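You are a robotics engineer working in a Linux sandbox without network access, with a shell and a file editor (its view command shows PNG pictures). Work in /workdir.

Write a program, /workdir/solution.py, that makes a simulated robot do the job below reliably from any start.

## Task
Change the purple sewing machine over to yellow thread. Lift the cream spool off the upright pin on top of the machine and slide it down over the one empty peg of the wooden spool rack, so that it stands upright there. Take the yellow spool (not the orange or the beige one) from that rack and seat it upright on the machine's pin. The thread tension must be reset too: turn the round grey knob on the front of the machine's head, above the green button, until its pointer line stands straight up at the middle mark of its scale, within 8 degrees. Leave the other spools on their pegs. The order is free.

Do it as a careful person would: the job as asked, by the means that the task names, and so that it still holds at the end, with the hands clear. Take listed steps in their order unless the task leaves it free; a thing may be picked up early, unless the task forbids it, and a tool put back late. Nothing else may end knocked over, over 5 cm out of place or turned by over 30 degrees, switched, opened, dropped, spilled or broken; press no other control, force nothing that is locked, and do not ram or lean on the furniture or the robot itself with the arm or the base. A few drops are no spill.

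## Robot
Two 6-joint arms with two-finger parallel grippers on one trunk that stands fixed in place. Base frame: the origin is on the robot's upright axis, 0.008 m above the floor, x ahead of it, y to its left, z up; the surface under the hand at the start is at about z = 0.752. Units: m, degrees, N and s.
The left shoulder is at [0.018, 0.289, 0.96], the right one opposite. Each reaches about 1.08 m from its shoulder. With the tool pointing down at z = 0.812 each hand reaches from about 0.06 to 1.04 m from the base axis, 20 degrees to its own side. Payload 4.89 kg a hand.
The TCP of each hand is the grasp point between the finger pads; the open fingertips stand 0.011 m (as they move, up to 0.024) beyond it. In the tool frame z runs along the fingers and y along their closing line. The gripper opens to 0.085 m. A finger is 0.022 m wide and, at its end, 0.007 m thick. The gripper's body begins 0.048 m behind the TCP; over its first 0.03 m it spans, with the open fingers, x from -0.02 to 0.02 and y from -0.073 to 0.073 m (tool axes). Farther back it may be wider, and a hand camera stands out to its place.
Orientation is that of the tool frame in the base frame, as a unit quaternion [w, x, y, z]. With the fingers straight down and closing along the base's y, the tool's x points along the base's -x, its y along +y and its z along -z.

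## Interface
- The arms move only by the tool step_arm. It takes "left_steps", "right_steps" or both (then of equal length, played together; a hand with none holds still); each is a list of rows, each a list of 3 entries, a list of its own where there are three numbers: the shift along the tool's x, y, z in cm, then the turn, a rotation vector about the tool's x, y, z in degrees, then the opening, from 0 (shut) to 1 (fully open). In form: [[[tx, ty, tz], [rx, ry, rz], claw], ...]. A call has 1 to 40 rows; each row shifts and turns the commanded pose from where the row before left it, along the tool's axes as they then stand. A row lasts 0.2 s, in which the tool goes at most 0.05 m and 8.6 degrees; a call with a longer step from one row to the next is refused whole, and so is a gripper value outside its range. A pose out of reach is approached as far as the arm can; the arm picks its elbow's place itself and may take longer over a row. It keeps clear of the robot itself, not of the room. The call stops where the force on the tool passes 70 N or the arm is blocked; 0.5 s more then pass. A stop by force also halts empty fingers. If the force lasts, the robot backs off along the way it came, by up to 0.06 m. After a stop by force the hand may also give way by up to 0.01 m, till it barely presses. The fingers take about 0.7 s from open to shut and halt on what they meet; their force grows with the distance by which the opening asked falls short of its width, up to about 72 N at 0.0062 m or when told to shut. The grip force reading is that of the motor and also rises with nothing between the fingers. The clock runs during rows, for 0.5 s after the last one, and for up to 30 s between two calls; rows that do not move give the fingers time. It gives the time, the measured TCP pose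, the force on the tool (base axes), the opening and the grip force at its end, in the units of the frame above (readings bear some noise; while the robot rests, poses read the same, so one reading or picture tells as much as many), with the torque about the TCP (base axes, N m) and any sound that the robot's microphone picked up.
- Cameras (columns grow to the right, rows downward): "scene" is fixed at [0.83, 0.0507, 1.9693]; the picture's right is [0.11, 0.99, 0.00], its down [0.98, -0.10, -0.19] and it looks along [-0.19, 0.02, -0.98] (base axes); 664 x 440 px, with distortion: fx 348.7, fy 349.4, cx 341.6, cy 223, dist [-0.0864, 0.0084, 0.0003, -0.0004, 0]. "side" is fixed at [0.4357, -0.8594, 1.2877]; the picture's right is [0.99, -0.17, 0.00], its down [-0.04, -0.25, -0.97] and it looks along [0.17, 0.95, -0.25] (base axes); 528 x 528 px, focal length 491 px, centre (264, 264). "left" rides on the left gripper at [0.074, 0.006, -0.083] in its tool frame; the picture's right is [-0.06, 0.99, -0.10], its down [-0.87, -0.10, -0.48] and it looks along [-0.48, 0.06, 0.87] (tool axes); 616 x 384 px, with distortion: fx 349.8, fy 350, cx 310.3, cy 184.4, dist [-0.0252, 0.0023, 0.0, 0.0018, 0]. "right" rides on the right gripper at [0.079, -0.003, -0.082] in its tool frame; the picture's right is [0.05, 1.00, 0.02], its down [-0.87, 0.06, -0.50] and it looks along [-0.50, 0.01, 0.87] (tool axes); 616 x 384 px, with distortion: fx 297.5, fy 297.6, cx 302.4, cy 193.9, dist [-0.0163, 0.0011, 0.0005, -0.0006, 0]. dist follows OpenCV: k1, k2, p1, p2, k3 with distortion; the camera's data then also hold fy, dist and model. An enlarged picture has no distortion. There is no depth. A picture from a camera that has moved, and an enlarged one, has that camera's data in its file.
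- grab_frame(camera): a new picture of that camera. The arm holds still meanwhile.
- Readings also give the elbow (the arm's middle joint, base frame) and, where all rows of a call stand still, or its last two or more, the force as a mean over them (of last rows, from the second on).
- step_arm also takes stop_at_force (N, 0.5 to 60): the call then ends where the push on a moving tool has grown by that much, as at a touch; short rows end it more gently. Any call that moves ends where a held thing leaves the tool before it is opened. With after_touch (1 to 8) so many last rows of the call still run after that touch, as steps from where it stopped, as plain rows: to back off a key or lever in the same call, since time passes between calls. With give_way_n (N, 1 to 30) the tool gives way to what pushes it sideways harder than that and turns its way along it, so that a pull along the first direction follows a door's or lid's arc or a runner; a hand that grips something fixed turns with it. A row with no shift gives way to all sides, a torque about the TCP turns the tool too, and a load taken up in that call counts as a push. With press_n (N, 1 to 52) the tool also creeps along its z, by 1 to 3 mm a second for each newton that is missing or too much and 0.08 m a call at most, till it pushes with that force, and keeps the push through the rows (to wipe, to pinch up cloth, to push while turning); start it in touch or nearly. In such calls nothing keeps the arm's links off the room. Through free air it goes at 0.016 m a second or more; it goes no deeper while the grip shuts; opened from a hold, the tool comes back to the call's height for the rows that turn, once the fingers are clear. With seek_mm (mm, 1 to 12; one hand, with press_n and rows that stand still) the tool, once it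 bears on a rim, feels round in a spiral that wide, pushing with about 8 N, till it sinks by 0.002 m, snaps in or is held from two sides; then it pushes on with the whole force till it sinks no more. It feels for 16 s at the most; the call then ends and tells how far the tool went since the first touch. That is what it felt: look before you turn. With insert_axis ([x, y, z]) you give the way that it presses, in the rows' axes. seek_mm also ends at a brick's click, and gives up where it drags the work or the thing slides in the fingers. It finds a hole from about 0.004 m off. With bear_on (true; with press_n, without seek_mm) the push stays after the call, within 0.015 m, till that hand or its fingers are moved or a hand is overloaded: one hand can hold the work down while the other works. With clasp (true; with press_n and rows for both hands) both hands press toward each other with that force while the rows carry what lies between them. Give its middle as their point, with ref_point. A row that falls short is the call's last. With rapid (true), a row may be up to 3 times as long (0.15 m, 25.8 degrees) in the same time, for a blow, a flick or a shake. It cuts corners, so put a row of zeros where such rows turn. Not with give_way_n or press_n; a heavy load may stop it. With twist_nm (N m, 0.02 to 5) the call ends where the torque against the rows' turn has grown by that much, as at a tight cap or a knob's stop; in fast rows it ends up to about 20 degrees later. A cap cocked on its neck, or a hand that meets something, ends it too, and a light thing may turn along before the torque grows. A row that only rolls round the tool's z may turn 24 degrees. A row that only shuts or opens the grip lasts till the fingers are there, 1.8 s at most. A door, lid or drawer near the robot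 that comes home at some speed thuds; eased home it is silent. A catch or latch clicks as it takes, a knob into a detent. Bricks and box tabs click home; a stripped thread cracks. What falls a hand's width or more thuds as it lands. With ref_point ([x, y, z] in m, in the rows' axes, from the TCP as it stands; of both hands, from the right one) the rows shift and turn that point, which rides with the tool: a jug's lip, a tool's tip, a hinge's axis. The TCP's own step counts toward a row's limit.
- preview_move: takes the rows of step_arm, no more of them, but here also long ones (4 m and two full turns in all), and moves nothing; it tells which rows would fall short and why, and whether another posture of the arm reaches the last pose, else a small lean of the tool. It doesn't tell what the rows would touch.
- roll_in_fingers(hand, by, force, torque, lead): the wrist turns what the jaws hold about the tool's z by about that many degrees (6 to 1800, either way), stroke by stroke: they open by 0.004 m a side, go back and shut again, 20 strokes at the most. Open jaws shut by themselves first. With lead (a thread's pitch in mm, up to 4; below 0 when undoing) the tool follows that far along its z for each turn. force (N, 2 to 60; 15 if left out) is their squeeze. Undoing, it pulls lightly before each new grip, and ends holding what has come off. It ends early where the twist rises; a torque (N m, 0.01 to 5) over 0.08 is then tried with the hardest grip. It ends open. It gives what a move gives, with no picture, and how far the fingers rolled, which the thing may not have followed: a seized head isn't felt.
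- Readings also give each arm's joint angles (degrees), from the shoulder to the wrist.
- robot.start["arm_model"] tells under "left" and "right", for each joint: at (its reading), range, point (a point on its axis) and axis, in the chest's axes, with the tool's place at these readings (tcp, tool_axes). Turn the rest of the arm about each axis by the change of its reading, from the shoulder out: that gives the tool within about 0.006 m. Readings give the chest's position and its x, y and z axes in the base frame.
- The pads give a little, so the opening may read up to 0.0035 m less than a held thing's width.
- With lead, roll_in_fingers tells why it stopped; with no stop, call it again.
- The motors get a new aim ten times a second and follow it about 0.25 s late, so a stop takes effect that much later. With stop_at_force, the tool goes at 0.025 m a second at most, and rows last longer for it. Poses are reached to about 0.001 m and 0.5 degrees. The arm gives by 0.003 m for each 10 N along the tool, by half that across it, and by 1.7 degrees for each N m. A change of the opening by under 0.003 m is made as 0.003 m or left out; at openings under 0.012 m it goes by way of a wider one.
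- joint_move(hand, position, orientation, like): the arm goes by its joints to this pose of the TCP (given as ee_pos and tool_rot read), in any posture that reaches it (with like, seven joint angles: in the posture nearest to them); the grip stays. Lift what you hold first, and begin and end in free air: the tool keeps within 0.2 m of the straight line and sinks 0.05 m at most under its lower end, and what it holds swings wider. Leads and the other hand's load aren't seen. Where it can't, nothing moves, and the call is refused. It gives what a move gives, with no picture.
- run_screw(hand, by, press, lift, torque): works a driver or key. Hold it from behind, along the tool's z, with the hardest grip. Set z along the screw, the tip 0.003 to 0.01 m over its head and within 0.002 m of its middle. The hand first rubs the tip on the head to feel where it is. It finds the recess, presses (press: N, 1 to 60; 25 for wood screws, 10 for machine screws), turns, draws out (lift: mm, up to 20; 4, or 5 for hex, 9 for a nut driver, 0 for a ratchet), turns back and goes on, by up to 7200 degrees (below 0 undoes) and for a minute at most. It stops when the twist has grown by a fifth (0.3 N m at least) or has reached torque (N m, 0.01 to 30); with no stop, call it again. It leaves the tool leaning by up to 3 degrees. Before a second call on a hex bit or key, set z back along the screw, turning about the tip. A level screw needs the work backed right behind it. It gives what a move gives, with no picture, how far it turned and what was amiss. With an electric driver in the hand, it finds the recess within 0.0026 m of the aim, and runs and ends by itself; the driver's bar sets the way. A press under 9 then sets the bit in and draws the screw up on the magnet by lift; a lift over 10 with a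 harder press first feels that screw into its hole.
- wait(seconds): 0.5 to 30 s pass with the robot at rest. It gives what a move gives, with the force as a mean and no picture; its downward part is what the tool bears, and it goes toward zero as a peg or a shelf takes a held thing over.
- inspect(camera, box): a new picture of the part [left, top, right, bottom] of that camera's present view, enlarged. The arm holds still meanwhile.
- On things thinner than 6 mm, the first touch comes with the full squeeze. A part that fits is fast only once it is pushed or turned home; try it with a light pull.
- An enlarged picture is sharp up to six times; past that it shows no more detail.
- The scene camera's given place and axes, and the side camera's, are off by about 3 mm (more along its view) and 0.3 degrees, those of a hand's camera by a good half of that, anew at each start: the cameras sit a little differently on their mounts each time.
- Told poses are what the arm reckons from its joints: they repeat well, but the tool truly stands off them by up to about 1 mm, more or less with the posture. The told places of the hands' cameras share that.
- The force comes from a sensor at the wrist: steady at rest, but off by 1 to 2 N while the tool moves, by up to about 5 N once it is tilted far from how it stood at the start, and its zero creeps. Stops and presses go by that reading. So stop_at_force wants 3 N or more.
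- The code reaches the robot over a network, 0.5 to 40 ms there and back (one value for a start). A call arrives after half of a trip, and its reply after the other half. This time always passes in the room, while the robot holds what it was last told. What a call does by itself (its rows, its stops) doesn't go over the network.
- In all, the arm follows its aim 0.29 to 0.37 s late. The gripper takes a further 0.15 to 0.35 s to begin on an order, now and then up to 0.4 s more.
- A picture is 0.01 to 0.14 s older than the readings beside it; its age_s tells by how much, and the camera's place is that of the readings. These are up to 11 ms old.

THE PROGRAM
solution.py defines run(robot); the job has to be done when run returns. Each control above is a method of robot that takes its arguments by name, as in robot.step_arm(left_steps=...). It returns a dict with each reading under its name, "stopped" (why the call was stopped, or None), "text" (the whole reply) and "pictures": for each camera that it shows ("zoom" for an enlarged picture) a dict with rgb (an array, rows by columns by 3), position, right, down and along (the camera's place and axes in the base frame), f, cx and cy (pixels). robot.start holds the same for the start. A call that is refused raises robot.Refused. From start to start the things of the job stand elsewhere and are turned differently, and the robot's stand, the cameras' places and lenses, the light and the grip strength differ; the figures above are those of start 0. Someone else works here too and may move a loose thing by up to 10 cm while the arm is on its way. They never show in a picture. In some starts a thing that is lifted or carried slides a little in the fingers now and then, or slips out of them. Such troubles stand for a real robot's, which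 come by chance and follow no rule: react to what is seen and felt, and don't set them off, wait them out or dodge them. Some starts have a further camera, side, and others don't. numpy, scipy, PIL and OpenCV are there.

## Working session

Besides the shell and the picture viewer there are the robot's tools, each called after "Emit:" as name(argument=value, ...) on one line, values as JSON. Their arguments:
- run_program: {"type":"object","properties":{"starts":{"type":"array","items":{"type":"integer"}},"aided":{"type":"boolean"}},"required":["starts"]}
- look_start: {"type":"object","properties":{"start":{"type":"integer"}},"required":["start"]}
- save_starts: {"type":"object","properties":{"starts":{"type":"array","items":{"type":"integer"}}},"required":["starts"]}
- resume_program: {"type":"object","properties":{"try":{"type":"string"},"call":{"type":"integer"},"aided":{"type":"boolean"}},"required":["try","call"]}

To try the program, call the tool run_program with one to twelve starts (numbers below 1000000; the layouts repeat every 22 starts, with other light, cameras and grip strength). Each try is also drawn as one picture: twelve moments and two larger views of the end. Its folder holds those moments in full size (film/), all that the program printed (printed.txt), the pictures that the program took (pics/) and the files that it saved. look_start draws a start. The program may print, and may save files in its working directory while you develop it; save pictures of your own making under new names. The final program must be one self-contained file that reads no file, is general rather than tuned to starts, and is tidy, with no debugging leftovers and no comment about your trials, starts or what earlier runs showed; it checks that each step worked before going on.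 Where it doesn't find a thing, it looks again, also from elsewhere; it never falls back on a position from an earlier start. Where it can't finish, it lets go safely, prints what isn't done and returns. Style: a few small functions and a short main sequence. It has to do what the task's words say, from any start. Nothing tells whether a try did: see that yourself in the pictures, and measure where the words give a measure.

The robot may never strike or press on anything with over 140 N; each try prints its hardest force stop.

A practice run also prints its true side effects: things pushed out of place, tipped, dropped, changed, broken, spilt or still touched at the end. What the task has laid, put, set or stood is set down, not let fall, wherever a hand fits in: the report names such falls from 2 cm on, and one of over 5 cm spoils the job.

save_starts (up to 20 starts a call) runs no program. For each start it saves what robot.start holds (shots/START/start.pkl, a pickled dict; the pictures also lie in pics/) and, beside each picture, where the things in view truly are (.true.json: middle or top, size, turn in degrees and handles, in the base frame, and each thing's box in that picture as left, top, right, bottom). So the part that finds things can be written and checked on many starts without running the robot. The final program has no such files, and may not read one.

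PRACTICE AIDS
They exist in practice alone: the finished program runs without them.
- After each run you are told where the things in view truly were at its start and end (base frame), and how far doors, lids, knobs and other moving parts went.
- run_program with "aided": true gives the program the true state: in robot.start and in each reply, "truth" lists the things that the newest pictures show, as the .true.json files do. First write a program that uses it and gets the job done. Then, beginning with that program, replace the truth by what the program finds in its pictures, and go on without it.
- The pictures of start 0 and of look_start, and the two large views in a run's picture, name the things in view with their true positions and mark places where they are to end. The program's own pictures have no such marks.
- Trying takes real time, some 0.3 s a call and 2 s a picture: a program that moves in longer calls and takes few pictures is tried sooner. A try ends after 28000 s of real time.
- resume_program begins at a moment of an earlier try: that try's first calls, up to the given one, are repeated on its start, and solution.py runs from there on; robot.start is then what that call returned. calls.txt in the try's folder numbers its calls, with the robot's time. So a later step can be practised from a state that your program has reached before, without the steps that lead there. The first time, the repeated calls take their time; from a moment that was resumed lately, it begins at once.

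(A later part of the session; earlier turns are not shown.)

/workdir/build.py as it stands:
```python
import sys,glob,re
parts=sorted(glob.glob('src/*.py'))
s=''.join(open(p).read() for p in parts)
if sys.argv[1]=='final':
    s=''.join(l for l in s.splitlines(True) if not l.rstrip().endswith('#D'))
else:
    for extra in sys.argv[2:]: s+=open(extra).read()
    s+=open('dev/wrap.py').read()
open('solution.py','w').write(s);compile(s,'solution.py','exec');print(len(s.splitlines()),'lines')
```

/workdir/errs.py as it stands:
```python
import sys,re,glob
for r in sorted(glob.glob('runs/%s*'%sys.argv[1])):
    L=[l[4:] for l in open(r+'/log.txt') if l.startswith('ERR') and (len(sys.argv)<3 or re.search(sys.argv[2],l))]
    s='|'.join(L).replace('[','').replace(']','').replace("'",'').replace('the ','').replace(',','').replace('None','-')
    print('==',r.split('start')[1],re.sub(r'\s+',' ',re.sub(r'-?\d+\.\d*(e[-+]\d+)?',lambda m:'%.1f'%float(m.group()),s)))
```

Emit:
run_program(starts=[6607,6608,6610,6611,6612,6613,6614,6615,6616,6617,6618,6619])

```text
start 6607: the program ran to its end; ended at 955 s after 688 calls; force stops 0; side effects: none; picture: runs/030_start6607/film.png
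truly, at the start (base frame, m): cream thread spool middle [0.964, 0.088, 1.038], turned -86.0 degrees; free rack peg top [0.487, 0.39, 0.776], turned -95.0 degrees; yellow thread spool middle [0.525, 0.038, 0.834], turned 33.0 degrees; spool pin top [0.964, 0.088, 1.011], turned -86.0 degrees; tension dial middle [0.892, 0.291, 0.953], turned to -38.0 degrees (shut -40.0, open 40.0)
truly, at the end (base frame, m): cream thread spool middle [0.508, 0.423, 0.804], turned 0.0 degrees; free rack peg top [0.507, 0.423, 0.776], turned -98.0 degrees; yellow thread spool middle [0.525, 0.069, 0.834], turned 30.0 degrees; spool pin top [0.964, 0.088, 1.011], turned -86.0 degrees; tension dial middle [0.892, 0.291, 0.953], turned to -0.8 degrees (shut -40.0, open 40.0); teal thread spool middle [0.574, 0.413, 0.834], turned 161.0 degrees; blue thread spool middle [0.566, 0.355, 0.834], turned -162.0 degrees; white thread spool middle [0.498, 0.365, 0.804], turned -61.0 degrees; marker cap middle [0.636, 0.739, 0.769], turned -78.0 degrees
truly, parts that move: tension dial turns from -40 (shut) to 40 (open) degrees: -38 at the start, -38 to -0.8 on the way, -0.8 at the end; speed control slides from -32 (shut) to 32 (open) mm: 0 at the start, 0 to 0 on the way, 0 at the end; needle button slides from 0 (shut) to 3 (open) mm: -0 at the start, -0 to -0 on the way, -0 at the end; winder spindle turns from 0 (shut) to 360 (open) degrees: 0 at the start, 0 to 0 on the way, 0 at the end; bobbin winder lever turns from 0 (shut) to 35 (open) degrees: 0 at the start, 0 to 0 on the way, 0 at the end; thread take-up slides from -2 (shut) to 36 (open) mm: -0 at the start, -0 to -0 on the way, -0 at the end; reset button slides from 0 (shut) to 3 (open) mm: -0 at the start, -0 to -0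 on the way, -0 at the end; needle light button slides from 0 (shut) to 3 (open) mm: -0 at the start, -0 to -0 on the way, -0 at the end
Setback: the left hand did not arrive (out of reach).
Setback: the spool on the machine was not found.
Setback: the spool on the machine was not found.
Setback: the spool on the machine was not found.
Not done: changing the thread; the cream spool is not on the rack.

start 6608: the program ran to its end; ended at 215 s after 246 calls; force stops 0; side effects: none; picture: runs/030_start6608/film.png
truly, at the start (base frame, m): cream thread spool middle [0.97, -0.134, 1.034], turned -97.0 degrees; free rack peg top [0.471, -0.054, 0.773], turned -90.0 degrees; yellow thread spool middle [0.54, -0.402, 0.83], turned 10.0 degrees; spool pin top [0.97, -0.134, 1.007], turned -97.0 degrees; tension dial middle [0.939, 0.078, 0.949], turned to -38.0 degrees (shut -40.0, open 40.0); red thread spool middle [0.54, -0.286, 0.83], turned -43.0 degrees; orange thread spool middle [0.54, -0.344, 0.83], turned -6.0 degrees; pink thread spool middle [0.54, -0.228, 0.83], turned -80.0 degrees; purple thread spool middle [0.539, -0.17, 0.83], turned -117.0 degrees; beige thread spool middle [0.472, -0.286, 0.8], turned 58.0 degrees; brown thread spool middle [0.472, -0.344, 0.8], turned 95.0 degrees
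truly, at the end (base frame, m): cream thread spool middle [0.469, -0.054, 0.8], turned -109.0 degrees; free rack peg top [0.469, -0.054, 0.773], turned -89.0 degrees; yellow thread spool middle [0.969, -0.134, 1.034], turned 29.0 degrees; spool pin top [0.97, -0.134, 1.007], turned -97.0 degrees; tension dial middle [0.939, 0.078, 0.949], turned to -0.8 degrees (shut -40.0, open 40.0); spent reel middle [0.615, -0.59, 0.784], turned -149.0 degrees; scrap bowl middle [0.624, -0.58, 0.785], turned -149.0 degrees; spent reel middle [0.636, -0.573, 0.784], turned -149.0 degrees; green thread spool middle [0.472, -0.402, 0.8], turned 133.0 degrees; orange thread spool middle [0.54, -0.344, 0.83], turned -5.0 degrees
truly, parts that move: tension dial turns from -40 (shut) to 40 (open) degrees: -38 at the start, -38 to -0.8 on the way, -0.8 at the end; speed control slides from -32 (shut) to 32 (open) mm: 0 at the start, 0 to 0 on the way, 0 at the end; needle button slides from 0 (shut) to 3 (open) mm: -0 at the start, -0 to -0 on the way, -0 at the end; winder spindle turns from 0 (shut) to 360 (open) degrees: 0 at the start, 0 to 0 on the way, 0 at the end; bobbin winder lever turns from 0 (shut) to 35 (open) degrees: 0 at the start, 0 to 0 on the way, 0 at the end; thread take-up slides from -2 (shut) to 36 (open) mm: -0 at the start, -0 to -0 on the way, -0 at the end; hand wheel turns from 0 (shut) to 360 (open) degrees: 0 at the start, 0 to 0 on the way, 0 at the end; reset button slides from 0 (shut) to 3 (open) mm: -0 at the start, -0 to -0 on the way, -0 at the end

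start 6610: the program ran to its end; ended at 223 s after 207 calls; force stops 0; side effects: none; picture: runs/030_start6610/film.png
truly, at the start (base frame, m): cream thread spool middle [0.874, 0.141, 1.025], turned -84.0 degrees; free rack peg top [0.343, 0.145, 0.764], turned -72.0 degrees; yellow thread spool middle [0.514, -0.166, 0.821], turned 69.0 degrees; spool pin top [0.874, 0.141, 0.998], turned -84.0 degrees; tension dial middle [0.794, 0.34, 0.94], turned to -38.0 degrees (shut -40.0, open 40.0)
truly, at the end (base frame, m): cream thread spool middle [0.344, 0.145, 0.791], turned -60.0 degrees; free rack peg top [0.343, 0.145, 0.764], turned -72.0 degrees; yellow thread spool middle [0.873, 0.141, 1.025], turned 114.0 degrees; spool pin top [0.874, 0.141, 0.998], turned -84.0 degrees; tension dial middle [0.794, 0.34, 0.94], turned to -0.7 degrees (shut -40.0, open 40.0)
truly, parts that move: tension dial turns from -40 (shut) to 40 (open) degrees: -38 at the start, -38 to -0.7 on the way, -0.7 at the end; speed control slides from -32 (shut) to 32 (open) mm: 0 at the start, 0 to 0 on the way, 0 at the end; needle button slides from 0 (shut) to 3 (open) mm: -0 at the start, -0 to -0 on the way, -0 at the end; winder spindle turns from 0 (shut) to 360 (open) degrees: 0 at the start, 0 to 0 on the way, 0 at the end; bobbin winder lever turns from 0 (shut) to 35 (open) degrees: 0 at the start, 0 to 0 on the way, 0 at the end; hand wheel turns from 0 (shut) to 360 (open) degrees: 0 at the start, 0 to 0 on the way, 0 at the end; thread take-up slides from -2 (shut) to 36 (open) mm: -0 at the start, -0 to -0 on the way, -0 at the end; start-stop button slides from 0 (shut) to 3 (open) mm: -0 at the start, -0 to -0 on the way, -0 at the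 end

start 6611: the program ran to its end; ended at 209 s after 243 calls; force stops 0; side effects: none; picture: runs/030_start6611/film.png
truly, at the start (base frame, m): cream thread spool middle [1.003, 0.155, 1.036], turned -85.0 degrees; free rack peg top [0.425, 0.303, 0.774], turned -86.0 degrees; yellow thread spool middle [0.518, -0.039, 0.832], turned -48.0 degrees; spool pin top [1.003, 0.155, 1.008], turned -85.0 degrees; tension dial middle [0.928, 0.357, 0.95], turned to -38.0 degrees (shut -40.0, open 40.0)
truly, at the end (base frame, m): cream thread spool middle [0.426, 0.302, 0.802], turned -2.0 degrees; free rack peg top [0.425, 0.303, 0.774], turned -86.0 degrees; yellow thread spool middle [1.002, 0.156, 1.036], turned 15.0 degrees; spool pin top [1.003, 0.155, 1.008], turned -85.0 degrees; tension dial middle [0.928, 0.357, 0.95], turned to -1.2 degrees (shut -40.0, open 40.0)
truly, parts that move: tension dial turns from -40 (shut) to 40 (open) degrees: -38 at the start, -38 to -1.2 on the way, -1.2 at the end; speed control slides from -32 (shut) to 32 (open) mm: 0 at the start, 0 to 0 on the way, 0 at the end; needle button slides from 0 (shut) to 3 (open) mm: -0 at the start, -0 to -0 on the way, -0 at the end; winder spindle turns from 0 (shut) to 360 (open) degrees: 0 at the start, 0 to 0 on the way, 0 at the end; bobbin winder lever turns from 0 (shut) to 35 (open) degrees: 0 at the start, 0 to 0 on the way, 0 at the end; thread take-up slides from -2 (shut) to 36 (open) mm: -0 at the start, -0 to -0 on the way, -0 at the end; start-stop button slides from 0 (shut) to 3 (open) mm: -0 at the start, -0 to -0 on the way, -0 at the end; presser foot lever turns from 0 (shut) to 50 (open) degrees: -0 at the start, -0 to -0 on the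 way, -0 at the end

start 6612: the program ran to its end; ended at 217 s after 213 calls; force stops 0; side effects: none; picture: runs/030_start6612/film.png
truly, at the start (base frame, m): cream thread spool middle [0.838, -0.079, 1.029], turned -95.0 degrees; free rack peg top [0.368, 0.109, 0.767], turned -96.0 degrees; yellow thread spool middle [0.398, -0.244, 0.825], turned -70.0 degrees; spool pin top [0.838, -0.079, 1.001], turned -95.0 degrees; tension dial middle [0.801, 0.133, 0.943], turned to -38.0 degrees (shut -40.0, open 40.0)
truly, at the end (base frame, m): cream thread spool middle [0.368, 0.109, 0.795], turned -86.0 degrees; free rack peg top [0.368, 0.109, 0.767], turned -96.0 degrees; yellow thread spool middle [0.837, -0.079, 1.029], turned -135.0 degrees; spool pin top [0.838, -0.079, 1.001], turned -95.0 degrees; tension dial middle [0.801, 0.133, 0.943], turned to -0.1 degrees (shut -40.0, open 40.0); scrap bowl middle [0.502, -0.559, 0.782], turned -151.0 degrees; spent reel middle [0.493, -0.568, 0.778], turned -151.0 degrees; spent reel middle [0.513, -0.553, 0.778], turned -151.0 degrees; marker cap middle [0.622, 0.618, 0.76], turned -87.0 degrees
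truly, parts that move: tension dial turns from -40 (shut) to 40 (open) degrees: -38 at the start, -38 to -0.1 on the way, -0.1 at the end; speed control slides from -32 (shut) to 32 (open) mm: 0 at the start, 0 to 0 on the way, 0 at the end; needle button slides from 0 (shut) to 3 (open) mm: -0 at the start, -0 to -0 on the way, -0 at the end; winder spindle turns from 0 (shut) to 360 (open) degrees: 0 at the start, 0 to 0 on the way, 0 at the end; bobbin winder lever turns from 0 (shut) to 35 (open) degrees: 0 at the start, 0 to 0 on the way, 0 at the end; thread take-up slides from -2 (shut) to 36 (open) mm: -0 at the start, -0 to -0 on the way, -0 at the end; reset button slides from 0 (shut) to 3 (open) mm: -0 at the start, -0 to -0 on the way, -0 at the end; hand wheel turns from 0 (shut) to 360 (open) degrees: 0 at the start, 0 to 0 on the way, 0 at the end

start 6613: the program ran to its end; ended at 247 s after 202 calls; force stops 0; side effects: none; picture: runs/030_start6613/film.png
truly, at the start (base frame, m): cream thread spool middle [0.96, 0.032, 1.036], turned -89.0 degrees; free rack peg top [0.488, 0.157, 0.775], turned -92.0 degrees; yellow thread spool middle [0.544, -0.194, 0.832], turned 102.0 degrees; spool pin top [0.96, 0.032, 1.009], turned -89.0 degrees; tension dial middle [0.899, 0.238, 0.951], turned to -38.0 degrees (shut -40.0, open 40.0); orange thread spool middle [0.546, -0.136, 0.832], turned -8.0 degrees; red thread spool middle [0.548, -0.078, 0.832], turned -45.0 degrees; pink thread spool middle [0.55, -0.02, 0.832], turned -82.0 degrees; brown thread spool middle [0.478, -0.133, 0.802], turned 93.0 degrees; beige thread spool middle [0.48, -0.075, 0.802], turned 56.0 degrees; green thread spool middle [0.476,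 -0.191, 0.802], turned 130.0 degrees; purple thread spool middle [0.552, 0.038, 0.832], turned -119.0 degrees; black thread spool middle [0.482, -0.017, 0.802], turned 19.0 degrees
truly, at the end (base frame, m): cream thread spool middle [0.488, 0.156, 0.802], turned -85.0 degrees; free rack peg top [0.488, 0.157, 0.775], turned -92.0 degrees; yellow thread spool middle [0.96, 0.033, 1.036], turned 98.0 degrees; spool pin top [0.96, 0.032, 1.009], turned -89.0 degrees; tension dial middle [0.899, 0.238, 0.951], turned to -0.4 degrees (shut -40.0, open 40.0); spent reel middle [0.705, -0.547, 0.787], turned -145.0 degrees; scrap bowl middle [0.713, -0.537, 0.788], turned -145.0 degrees; spent reel middle [0.724, -0.529, 0.787], turned -145.0 degrees; marker cap middle [0.666, 0.699, 0.767], turned -81.0 degrees
truly, parts that move: tension dial turns from -40 (shut) to 40 (open) degrees: -38 at the start, -38 to -0.4 on the way, -0.4 at the end; speed control slides from -32 (shut) to 32 (open) mm: 0 at the start, 0 to 0 on the way, 0 at the end; needle button slides from 0 (shut) to 3 (open) mm: -0 at the start, -0 to -0 on the way, -0 at the end; winder spindle turns from 0 (shut) to 360 (open) degrees: 0 at the start, 0 to 0 on the way, 0 at the end; thread take-up slides from -2 (shut) to 36 (open) mm: -0 at the start, -0 to -0 on the way, -0 at the end; bobbin winder lever turns from 0 (shut) to 35 (open) degrees: 0 at the start, 0 to 0 on the way, 0 at the end; reset button slides from 0 (shut) to 3 (open) mm: -0 at the start, -0 to -0 on the way, -0 at the end; hand wheel turns from 0 (shut) to 360 (open) degrees: 0 at the start, 0 to 0 on the way, 0 at the end

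start 6614: the program ran to its end; ended at 220 s after 191 calls; force stops 0; side effects: none; picture: runs/030_start6614/film.png
truly, at the start (base frame, m): cream thread spool middle [0.867, 0.043, 1.038], turned -84.0 degrees; free rack peg top [0.373, 0.012, 0.776], turned -80.0 degrees; yellow thread spool middle [0.498, -0.32, 0.834], turned 174.0 degrees; spool pin top [0.867, 0.043, 1.01], turned -84.0 degrees; tension dial middle [0.79, 0.244, 0.952], turned to -38.0 degrees (shut -40.0, open 40.0); red thread spool middle [0.479, -0.205, 0.834], turned -33.0 degrees; pink thread spool middle [0.469, -0.148, 0.834], turned -70.0 degrees; orange thread spool middle [0.489, -0.263, 0.834], turned 4.0 degrees; purple thread spool middle [0.46, -0.091, 0.834], turned -107.0 degrees; beige thread spool middle [0.412, -0.217, 0.804], turned 68.0 degrees; black thread spool middle [0.402, -0.16, 0.804], turned 31.0 degrees; blue thread spool middle [0.45, -0.034, 0.834], turned -144.0 degrees
truly, at the end (base frame, m): cream thread spool middle [0.374, 0.012, 0.804], turned -71.0 degrees; free rack peg top [0.374, 0.012, 0.776], turned -80.0 degrees; yellow thread spool middle [0.868, 0.043, 1.038], turned 179.0 degrees; spool pin top [0.867, 0.043, 1.01], turned -84.0 degrees; tension dial middle [0.79, 0.244, 0.952], turned to 0.2 degrees (shut -40.0, open 40.0); spent reel middle [0.634, -0.53, 0.787], turned -124.0 degrees; marker cap middle [0.523, 0.686, 0.769], turned -76.0 degrees; scrap bowl middle [0.638, -0.518, 0.788], turned -124.0 degrees; spent reel middle [0.645, -0.507, 0.787], turned -124.0 degrees; fabric marker middle [0.576, 0.7, 0.769], turned -76.0 degrees
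truly, parts that move: tension dial turns from -40 (shut) to 40 (open) degrees: -38 at the start, -38 to 0.2 on the way, 0.2 at the end; speed control slides from -32 (shut) to 32 (open) mm: 0 at the start, 0 to 0 on the way, 0 at the end; needle button slides from 0 (shut) to 3 (open) mm: -0 at the start, -0 to -0 on the way, -0 at the end; winder spindle turns from 0 (shut) to 360 (open) degrees: 0 at the start, 0 to 0 on the way, 0 at the end; bobbin winder lever turns from 0 (shut) to 35 (open) degrees: 0 at the start, 0 to 0 on the way, 0 at the end; thread take-up slides from -2 (shut) to 36 (open) mm: -0 at the start, -0 to -0 on the way, -0 at the end; hand wheel turns from 0 (shut) to 360 (open) degrees: 0 at the start, 0 to 0 on the way, 0 at the end; reset button slides from 0 (shut) to 3 (open) mm: -0 at the start, -0 to -0 on the way, -0 at the end

start 6615: the program ran to its end; ended at 233 s after 229 calls; force stops 0; side effects: none; picture: runs/030_start6615/film.png
truly, at the start (base frame, m): cream thread spool middle [0.918, -0.002, 1.042], turned -91.0 degrees; free rack peg top [0.365, 0.194, 0.78], turned -91.0 degrees; yellow thread spool middle [0.429, -0.155, 0.838], turned -72.0 degrees; spool pin top [0.918, -0.002, 1.014], turned -91.0 degrees; tension dial middle [0.865, 0.206, 0.956], turned to -38.0 degrees (shut -40.0, open 40.0); orange thread spool middle [0.43, -0.097, 0.838], turned -7.0 degrees; red thread spool middle [0.43, -0.039, 0.838], turned -44.0 degrees; green thread spool middle [0.361, -0.154, 0.808], turned 131.0 degrees; pink thread spool middle [0.431, 0.019, 0.838], turned -81.0 degrees; brown thread spool middle [0.362, -0.096, 0.808], turned 94.0 degrees
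truly, at the end (base frame, m): cream thread spool middle [0.363, 0.193, 0.808], turned -63.0 degrees; free rack peg top [0.363, 0.193, 0.78], turned -90.0 degrees; yellow thread spool middle [0.918, -0.002, 1.042], turned -59.0 degrees; spool pin top [0.918, -0.002, 1.014], turned -91.0 degrees; tension dial middle [0.865, 0.206, 0.956], turned to -0.3 degrees (shut -40.0, open 40.0); spent reel middle [0.615, -0.454, 0.79], turned -43.0 degrees; scrap bowl middle [0.602, -0.448, 0.792], turned -43.0 degrees; spent reel middle [0.591, -0.438, 0.79], turned -43.0 degrees; marker cap middle [0.651, 0.677, 0.773], turned -83.0 degrees
truly, parts that move: tension dial turns from -40 (shut) to 40 (open) degrees: -38 at the start, -38 to -0.3 on the way, -0.3 at the end; speed control slides from -32 (shut) to 32 (open) mm: 0 at the start, 0 to 0 on the way, 0 at the end; needle button slides from 0 (shut) to 3 (open) mm: -0 at the start, -0 to -0 on the way, -0 at the end; winder spindle turns from 0 (shut) to 360 (open) degrees: 0 at the start, 0 to 0 on the way, 0 at the end; bobbin winder lever turns from 0 (shut) to 35 (open) degrees: 0 at the start, 0 to 0 on the way, 0 at the end; thread take-up slides from -2 (shut) to 36 (open) mm: -0 at the start, -0 to -0 on the way, -0 at the end; hand wheel turns from 0 (shut) to 360 (open) degrees: 0 at the start, 0 to 0 on the way, 0 at the end; reset button slides from 0 (shut) to 3 (open) mm: -0 at the start, -0 to -0 on the way, -0 at the end

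start 6616: the program ran to its end; ended at 219 s after 219 calls; force stops 0; side effects: none; picture: runs/030_start6616/film.png
truly, at the start (base frame, m): cream thread spool middle [0.852, 0.044, 1.024], turned -89.0 degrees; free rack peg top [0.374, 0.034, 0.762], turned -91.0 degrees; yellow thread spool middle [0.435, -0.315, 0.82], turned 150.0 degrees; spool pin top [0.852, 0.044, 0.996], turned -89.0 degrees; tension dial middle [0.793, 0.25, 0.938], turned to -38.0 degrees (shut -40.0, open 40.0)
truly, at the end (base frame, m): cream thread spool middle [0.375, 0.034, 0.79], turned -82.0 degrees; free rack peg top [0.374, 0.034, 0.762], turned -91.0 degrees; yellow thread spool middle [0.852, 0.043, 1.024], turned -103.0 degrees; spool pin top [0.852, 0.044, 0.996], turned -89.0 degrees; tension dial middle [0.793, 0.25, 0.938], turned to 0.6 degrees (shut -40.0, open 40.0); marker cap middle [0.565, 0.714, 0.755], turned -81.0 degrees; spent reel middle [0.638, -0.476, 0.773], turned -64.0 degrees; scrap bowl middle [0.628, -0.466, 0.776], turned -64.0 degrees; spent reel middle [0.622, -0.453, 0.773], turned -64.0 degrees
truly, parts that move: tension dial turns from -40 (shut) to 40 (open) degrees: -38 at the start, -38 to 0.6 on the way, 0.6 at the end; speed control slides from -32 (shut) to 32 (open) mm: 0 at the start, 0 to 0 on the way, 0 at the end; needle button slides from 0 (shut) to 3 (open) mm: -0 at the start, -0 to -0 on the way, -0 at the end; winder spindle turns from 0 (shut) to 360 (open) degrees: 0 at the start, 0 to 0 on the way, 0 at the end; bobbin winder lever turns from 0 (shut) to 35 (open) degrees: 0 at the start, 0 to 0 on the way, 0 at the end; thread take-up slides from -2 (shut) to 36 (open) mm: -0 at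 the start, -0 to -0 on the way, -0 at the end; reset button slides from 0 (shut) to 3 (open) mm: -0 at the start, -0 to -0 on the way, -0 at the end; hand wheel turns from 0 (shut) to 360 (open) degrees: 0 at the start, 0 to 0 on the way, 0 at the end

start 6617: the program ran to its end; ended at 210 s after 227 calls; force stops 0; side effects: none; picture: runs/030_start6617/film.png
truly, at the start (base frame, m): cream thread spool middle [0.971, -0.132, 1.04], turned -91.0 degrees; free rack peg top [0.521, 0.008, 0.779], turned -104.0 degrees; yellow thread spool middle [0.504, -0.346, 0.836], turned -10.0 degrees; spool pin top [0.971, -0.132, 1.013], turned -91.0 degrees; tension dial middle [0.917, 0.076, 0.955], turned to -38.0 degrees (shut -40.0, open 40.0)
truly, at the end (base frame, m): cream thread spool middle [0.522, 0.008, 0.806], turned -128.0 degrees; yellow thread spool middle [0.97, -0.133, 1.04], turned 1.0 degrees; spool pin top [0.971, -0.132, 1.013], turned -91.0 degrees; tension dial middle [0.917, 0.076, 0.955], turned to 0.3 degrees (shut -40.0, open 40.0); scrap bowl middle [0.742, -0.61, 0.793], turned -108.0 degrees; spent reel middle [0.742, -0.623, 0.79], turned -108.0 degrees; marker cap middle [0.702, 0.546, 0.771], turned -83.0 degrees; spent reel middle [0.746, -0.598, 0.79], turned -108.0 degrees
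truly, parts that move: tension dial turns from -40 (shut) to 40 (open) degrees: -38 at the start, -38 to 0.3 on the way, 0.3 at the end; speed control slides from -32 (shut) to 32 (open) mm: 0 at the start, 0 to 0 on the way, 0 at the end; needle button slides from 0 (shut) to 3 (open) mm: -0 at the start, -0 to -0 on the way, -0 at the end; thread take-up slides from -2 (shut) to 36 (open) mm: -0 at the start, -0 to -0 on the way, -0 at the end; winder spindle turns from 0 (shut) to 360 (open) degrees: 0 at the start, 0 to 0 on the way, 0 at the end; bobbin winder lever turns from 0 (shut) to 35 (open) degrees: 0 at the start, 0 to 0 on the way, 0 at the end; reset button slides from 0 (shut) to 3 (open) mm: -0 at the start, -0 to -0 on the way, -0 at the end; hand wheel turns from 0 (shut) to 360 (open) degrees: 0 at the start, 0 to 0 on the way, 0 at the end

start 6618: the program ran to its end; ended at 225 s after 207 calls; force stops 0; side effects: none; picture: runs/030_start6618/film.png
truly, at the start (base frame, m): cream thread spool middle [0.984, -0.033, 1.024], turned -88.0 degrees; free rack peg top [0.514, -0.022, 0.763], turned -96.0 degrees; yellow thread spool middle [0.546, -0.375, 0.82], turned 79.0 degrees; spool pin top [0.984, -0.033, 0.997], turned -88.0 degrees; tension dial middle [0.918, 0.171, 0.939], turned to -38.0 degrees (shut -40.0, open 40.0)
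truly, at the end (base frame, m): cream thread spool middle [0.514, -0.022, 0.79], turned -120.0 degrees; free rack peg top [0.514, -0.022, 0.763], turned -96.0 degrees; yellow thread spool middle [0.984, -0.033, 1.024], turned 103.0 degrees; spool pin top [0.984, -0.033, 0.997], turned -88.0 degrees; tension dial middle [0.918, 0.171, 0.939], turned to -0.1 degrees (shut -40.0, open 40.0)
truly, parts that move: tension dial turns from -40 (shut) to 40 (open) degrees: -38 at the start, -38 to -0.1 on the way, -0.1 at the end; speed control slides from -32 (shut) to 32 (open) mm: 0 at the start, 0 to 0 on the way, 0 at the end; needle button slides from 0 (shut) to 3 (open) mm: -0 at the start, -0 to -0 on the way, -0 at the end; thread take-up slides from -2 (shut) to 36 (open) mm: -0 at the start, -0 to -0 on the way, -0 at the end; winder spindle turns from 0 (shut) to 360 (open) degrees: 0 at the start, 0 to 0 on the way, 0 at the end; bobbin winder lever turns from 0 (shut) to 35 (open) degrees: 0 at the start, 0 to 0 on the way, 0 at the end; reset button slides from 0 (shut) to 3 (open) mm: -0 at the start, -0 to -0 on the way, -0 at the end; start-stop button slides from 0 (shut) to 3 (open) mm: -0 at the start, -0 to -0 on the way, -0 at the end

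start 6619: the program ran to its end; ended at 215 s after 192 calls; force stops 0; side effects: none; picture: runs/030_start6619/film.png
truly, at the start (base frame, m): cream thread spool middle [0.966, -0.001, 1.029], turned -89.0 degrees; free rack peg top [0.433, 0.009, 0.768], turned -78.0 degrees; yellow thread spool middle [0.572, -0.317, 0.825], turned 29.0 degrees; spool pin top [0.966, -0.001, 1.002], turned -89.0 degrees; tension dial middle [0.904, 0.205, 0.944], turned to -38.0 degrees (shut -40.0, open 40.0); pink thread spool middle [0.536, -0.147, 0.825], turned -68.0 degrees; red thread spool middle [0.548, -0.204, 0.825], turned -31.0 degrees; purple thread spool middle [0.524, -0.09, 0.825], turned -105.0 degrees
truly, at the end (base frame, m): cream thread spool middle [0.433, 0.007, 0.795], turned -69.0 degrees; free rack peg top [0.433, 0.008, 0.768], turned -78.0 degrees; yellow thread spool middle [0.965, -0.001, 1.029], turned 39.0 degrees; spool pin top [0.966, -0.001, 1.002], turned -89.0 degrees; tension dial middle [0.904, 0.205, 0.944], turned to -1.0 degrees (shut -40.0, open 40.0); marker cap middle [0.67, 0.666, 0.76], turned -81.0 degrees
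truly, parts that move: tension dial turns from -40 (shut) to 40 (open) degrees: -38 at the start, -38 to -1 on the way, -1 at the end; speed control slides from -32 (shut) to 32 (open) mm: 0 at the start, 0 to 0 on the way, 0 at the end; needle button slides from 0 (shut) to 3 (open) mm: -0 at the start, -0 to -0 on the way, -0 at the end; winder spindle turns from 0 (shut) to 360 (open) degrees: 0 at the start, 0 to 0 on the way, 0 at the end; bobbin winder lever turns from 0 (shut) to 35 (open) degrees: 0 at the start, 0 to 0 on the way, 0 at the end; thread take-up slides from -2 (shut) to 36 (open) mm: -0 at the start, -0 to -0 on the way, -0 at the end; hand wheel turns from 0 (shut) to 360 (open) degrees: 0 at the start, 0 to 0 on the way, 0 at the end; reset button slides from 0 (shut) to 3 (open) mm: -0 at the start, -0 to -0 on the way, -0 at the end
```

```bash
cd /workdir && ls runs/030_start6607; cat runs/030_start6607/printed.txt | head; grep -v preview runs/030_start6607/calls.txt | sed -n 30,75p | cut -c1-140; python build.py dev
```

```text
calls.txt
film
film.png
pics
printed.txt
solution.py
Setback: the left hand did not arrive (out of reach).
Setback: the spool on the machine was not found.
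Setback: the spool on the machine was not found.
Setback: the spool on the machine was not found.
Not done: changing the thread; the cream spool is not on the rack.
87 51.5 s step_arm
89 56.4 s step_arm
90 58.2 s step_arm
91 58.2 s grab_frame
92 59.7 s step_arm
93 59.7 s grab_frame
94 61.1 s step_arm
95 61.1 s grab_frame
96 63.1 s step_arm
97 63.1 s grab_frame
98 65.8 s step_arm
99 74.3 s step_arm
100 86.9 s step_arm
101 88.6 s step_arm
102 88.6 s grab_frame
103 91.5 s step_arm
104 99.9 s step_arm
105 112.5 s step_arm
106 114.2 s step_arm
107 114.2 s grab_frame
108 116.9 s step_arm
109 125.4 s step_arm
110 138.0 s step_arm
111 139.2 s step_arm
112 139.3 s grab_frame
113 141.9 s step_arm
114 145.0 s step_arm
115 163.8 s step_arm
116 165.2 s step_arm
117 166.3 s step_arm
118 167.1 s step_arm
119 168.2 s step_arm
120 169.0 s step_arm
122 172.1 s joint_move
123 172.1 s grab_frame
125 175.1 s step_arm
126 176.7 s step_arm
127 176.7 s grab_frame
128 178.4 s step_arm
129 178.4 s grab_frame
130 180.0 s step_arm
131 180.0 s grab_frame
133 183.9 s step_arm
136 187.8 s step_arm
137 187.8 s grab_frame
139 191.7 s step_arm
795 lines
```

Emit:
run_program(starts=[6607])

```text
start 6607: the program ran to its end; ended at 295 s after 239 calls; force stops 0; side effects: none; picture: runs/031_start6607/film.png
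truly, at the start (base frame, m): cream thread spool middle [0.964, 0.088, 1.038], turned -86.0 degrees; free rack peg top [0.487, 0.39, 0.776], turned -95.0 degrees; yellow thread spool middle [0.525, 0.038, 0.834], turned 33.0 degrees; spool pin top [0.964, 0.088, 1.011], turned -86.0 degrees; tension dial middle [0.892, 0.291, 0.953], turned to -38.0 degrees (shut -40.0, open 40.0)
truly, at the end (base frame, m): cream thread spool middle [0.488, 0.39, 0.804], turned -69.0 degrees; free rack peg top [0.487, 0.39, 0.776], turned -95.0 degrees; yellow thread spool middle [0.963, 0.088, 1.038], turned 24.0 degrees; spool pin top [0.964, 0.088, 1.011], turned -86.0 degrees; tension dial middle [0.892, 0.291, 0.953], turned to -1.1 degrees (shut -40.0, open 40.0); teal thread spool middle [0.555, 0.384, 0.834], turned 164.0 degrees; blue thread spool middle [0.55, 0.326, 0.834], turned -159.0 degrees; marker cap middle [0.636, 0.739, 0.769], turned -78.0 degrees
truly, parts that move: tension dial turns from -40 (shut) to 40 (open) degrees: -38 at the start, -38 to -1.1 on the way, -1.1 at the end; speed control slides from -32 (shut) to 32 (open) mm: 0 at the start, 0 to 0 on the way, 0 at the end; needle button slides from 0 (shut) to 3 (open) mm: -0 at the start, -0 to -0 on the way, -0 at the end; winder spindle turns from 0 (shut) to 360 (open) degrees: 0 at the start, 0 to 0 on the way, 0 at the end; bobbin winder lever turns from 0 (shut) to 35 (open) degrees: 0 at the start, 0 to 0 on the way, 0 at the end; thread take-up slides from -2 (shut) to 36 (open) mm: -0 at the start, -0 to -0 on the way, -0 at the end; reset button slides from 0 (shut) to 3 (open) mm: -0 at the start, -0 to -0 on the way, -0 at the end; needle light button slides from 0 (shut) to 3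 (open) mm: -0 at the start, -0 to -0 on the way, -0 at the end
```

```bash
cd /workdir && python errs.py 031 '^ERR (opt|TRO|peg)'; L=runs/031*/log.txt; n=$(grep -n "## peg" $L | head -1 | cut -d: -f1); tail -n +$((n-8)) $L | grep -v "^pic\|ERR T[ps]" | sed 's/| \["left joints allow.*//; s/step_arm left//; s/(1 is at the shoulder)//; s/; another posture.*//' | cut -c1-200 | head -36
```

```text
== 6607 options (l -12 50 12) (l -12 43 12) (r 22 43 2) (l -12 36 12) (r 22 36 12) |peg l 0 50 -2.2 -0.2 q 5.4 10 |options (l -3 50 12) (l -3 43 12) (r 46 43 2) (l -3 36 12) (r 46 36 12) |peg l -12 50 -0.0 1.8 q 7.0 0 
 {} t 39.9 [0.8717, 0.0495, 1.1719] F [-0.2, 0.6, 0.3] gap 0.085 q [16.5, 40.7, 0.0, 43.9, 117.8, 92.4, 3.4] None 
ERR see [[1.0668 1.5595 0.5843]]
 {} t 41.8 [0.9527, 0.0899, 1.1118] F [-0.7, -0.2, 0.3] gap 0.0484 q [12.1, 48.5, 0.0, 42.8, 131.1, 89.6, -0.1] None 
 {'stop_at_force': 4} t 45.4 [0.9524, 0.0895, 1.0624] F [0.3, 0.1, 0.6] gap 0.0484 q [12.1, 49.2, 0.0, 48.6, 137.8, 89.6, -0.1] None 
 {} t 48.6 [0.9524, 0.0895, 1.0626] F [0.4, 0.2, 0.5] gap 0.0304 q [12.1, 49.2, 0.0, 48.7, 137.8, 89.6, -0.1] None 
 {} t 52.1 [0.9528, 0.0897, 1.1298] F [-1.0, -0.4, -0.5] gap 0.0304 q [12.1, 48.5, 0.0, 40.0, 128.5, 89.6, -0.1] None 
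preview left 19 every row is in reach
## peg
 {} t 57.0 [0.4156, 0.4477, 1.081] F [-0.1, -0.1, -0.3] gap 0.0304 q [-43.4, -45.0, 0.0, 137.8, 118.1, 68.1, -38.2] None 
 {} t 58.8 [0.415, 0.4495, 0.9423] F [-0.8, -0.3, 0.3] gap 0.0304 q [-43.4, -34.7, 0.0, 156.6, 147.5, 68.6, -37.9] None 
 {} t 60.3 [0.4202, 0.3908, 0.9574] F [-0.6, 0.0, 0.2] gap 0.0304 q [-28.4, -33.6, 0.0, 154.7, 150.7, 74.9, -24.1] None 
 {} t 61.8 [0.4075, 0.3336, 0.9382] F [-0.6, 0.1, 0.1] gap 0.0304 q [-13.2, -27.6, 0.0, 157.3, 162.4, 83.0, -11.0] None 
ERR peg l 0 50 [-2.1961 -0.2082] q 5.353440046310425 10
 {} t 63.7 [0.477, 0.3899, 0.8979] F [-1.0, -0.1, -0.1] gap 0.0304 q [-23.5, -0.2, 0.0, 157.8, 195.3, 75.7, -18.1] None 
## held
ERR hand [ 0.6182 -0.0594 -1.7091] tilt 1.1181990112526274 q 5.523010159030926 s 100.0
 {} t 66.3 [0.4748, 0.389, 0.8895] F [-0.9, -0.3, -0.2] gap 0.0304 q [-23.5, 2.3, 0.0, 158.6, 198.6, 75.7, -18.1] None 
ERR above [ 0.1268 -0.0031]
 {'stop_at_force': 4} t 74.8 [0.4749, 0.3891, 0.8774] F [-0.8, 0.3, -0.2] gap 0.0304 q [-23.5, 6.8, 0.0, 159.1, 203.6, 75.7, -18.1] None 
ERR left 46.9 [0.2281 0.0956]
 {'press_n': 6, 'seek_mm': 5} t 87.4 [0.4751, 0.389, 0.8669] F [-0.3, -0.2, 0.0] gap 0.0304 q [-23.5, 10.7, 0.0, 159.5, 207.9, 75.7, -18.1] None | ["left hand out of reach, approached as far as the ar
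ERR seek 36.40000000000004 [ 0.4268 -0.007 ]
 {} t 89.2 [0.4741, 0.3888, 0.8977] F [-0.7, -0.2, -0.5] gap 0.0304 q [-23.6, -0.5, 0.0, 158.2, 195.4, 75.6, -18.2] None 
ERR hand [ 0.1747  0.1922 -1.6352] tilt 1.5280607612969281 q 5.45728661666881 s 100.0
 {} t 91.9 [0.4751, 0.389, 0.8889] F [-0.7, -0.5, 0.6] gap 0.0304 q [-23.5, 2.6, 0.0, 158.5, 198.9, 75.7, -18.1] None 
ERR above [-0.0157  0.246 ]
 {'stop_at_force': 4} t 100.4 [0.4752, 0.3889, 0.8744] F [-0.7, -0.8, -0.2] gap 0.0304 q [-23.5, 7.9, 0.0, 159.2, 204.7, 75.7, -18.1] None 
ERR left 44.49999999999993 [0.083  0.1447]
 {'press_n': 6, 'seek_mm': 5} t 113.0 [0.4753, 0.3888, 0.8744] F [-0.7, -0.3, -0.3] gap 0.0304 q [-23.5, 7.9, 0.0, 159.2, 204.7, 75.7, -18.1] None | ["left hand out of reach, approached as far as the 
ERR seek 44.49999999999993 [0.1817 0.0434]
 {} t 114.7 [0.4747, 0.3888, 0.8977] F [-0.6, -0.2, -0.5] gap 0.0304 q [-23.5, -0.3, 0.0, 158.1, 195.5, 75.7, -18.1] None 
ERR hand [ 0.6392 -0.2337 -1.6457] tilt 1.5587949482884482 q 5.42067472948201 s 100.0
 {} t 116.9 [0.4718, 0.3891, 0.8925] F [-0.1, 0.1, 0.2] gap 0.0304 q [-23.9, 0.9, 0.0, 158.9, 197.5, 75.4, -18.4] None | ["left hand out of reach, approached as far as the arm can: row 1 (row 1: the a
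ERR above [2.2424 0.0169]
 {'stop_at_force': 4} t 125.3 [0.4717, 0.3893, 0.8897] F [-0.5, -0.2, 0.0] gap 0.03 q [-23.9, 1.8, 0.0, 159.1, 198.5, 75.4, -18.4] None 
ERR left 56.20000000000008 [2.0529 0.2196]
```

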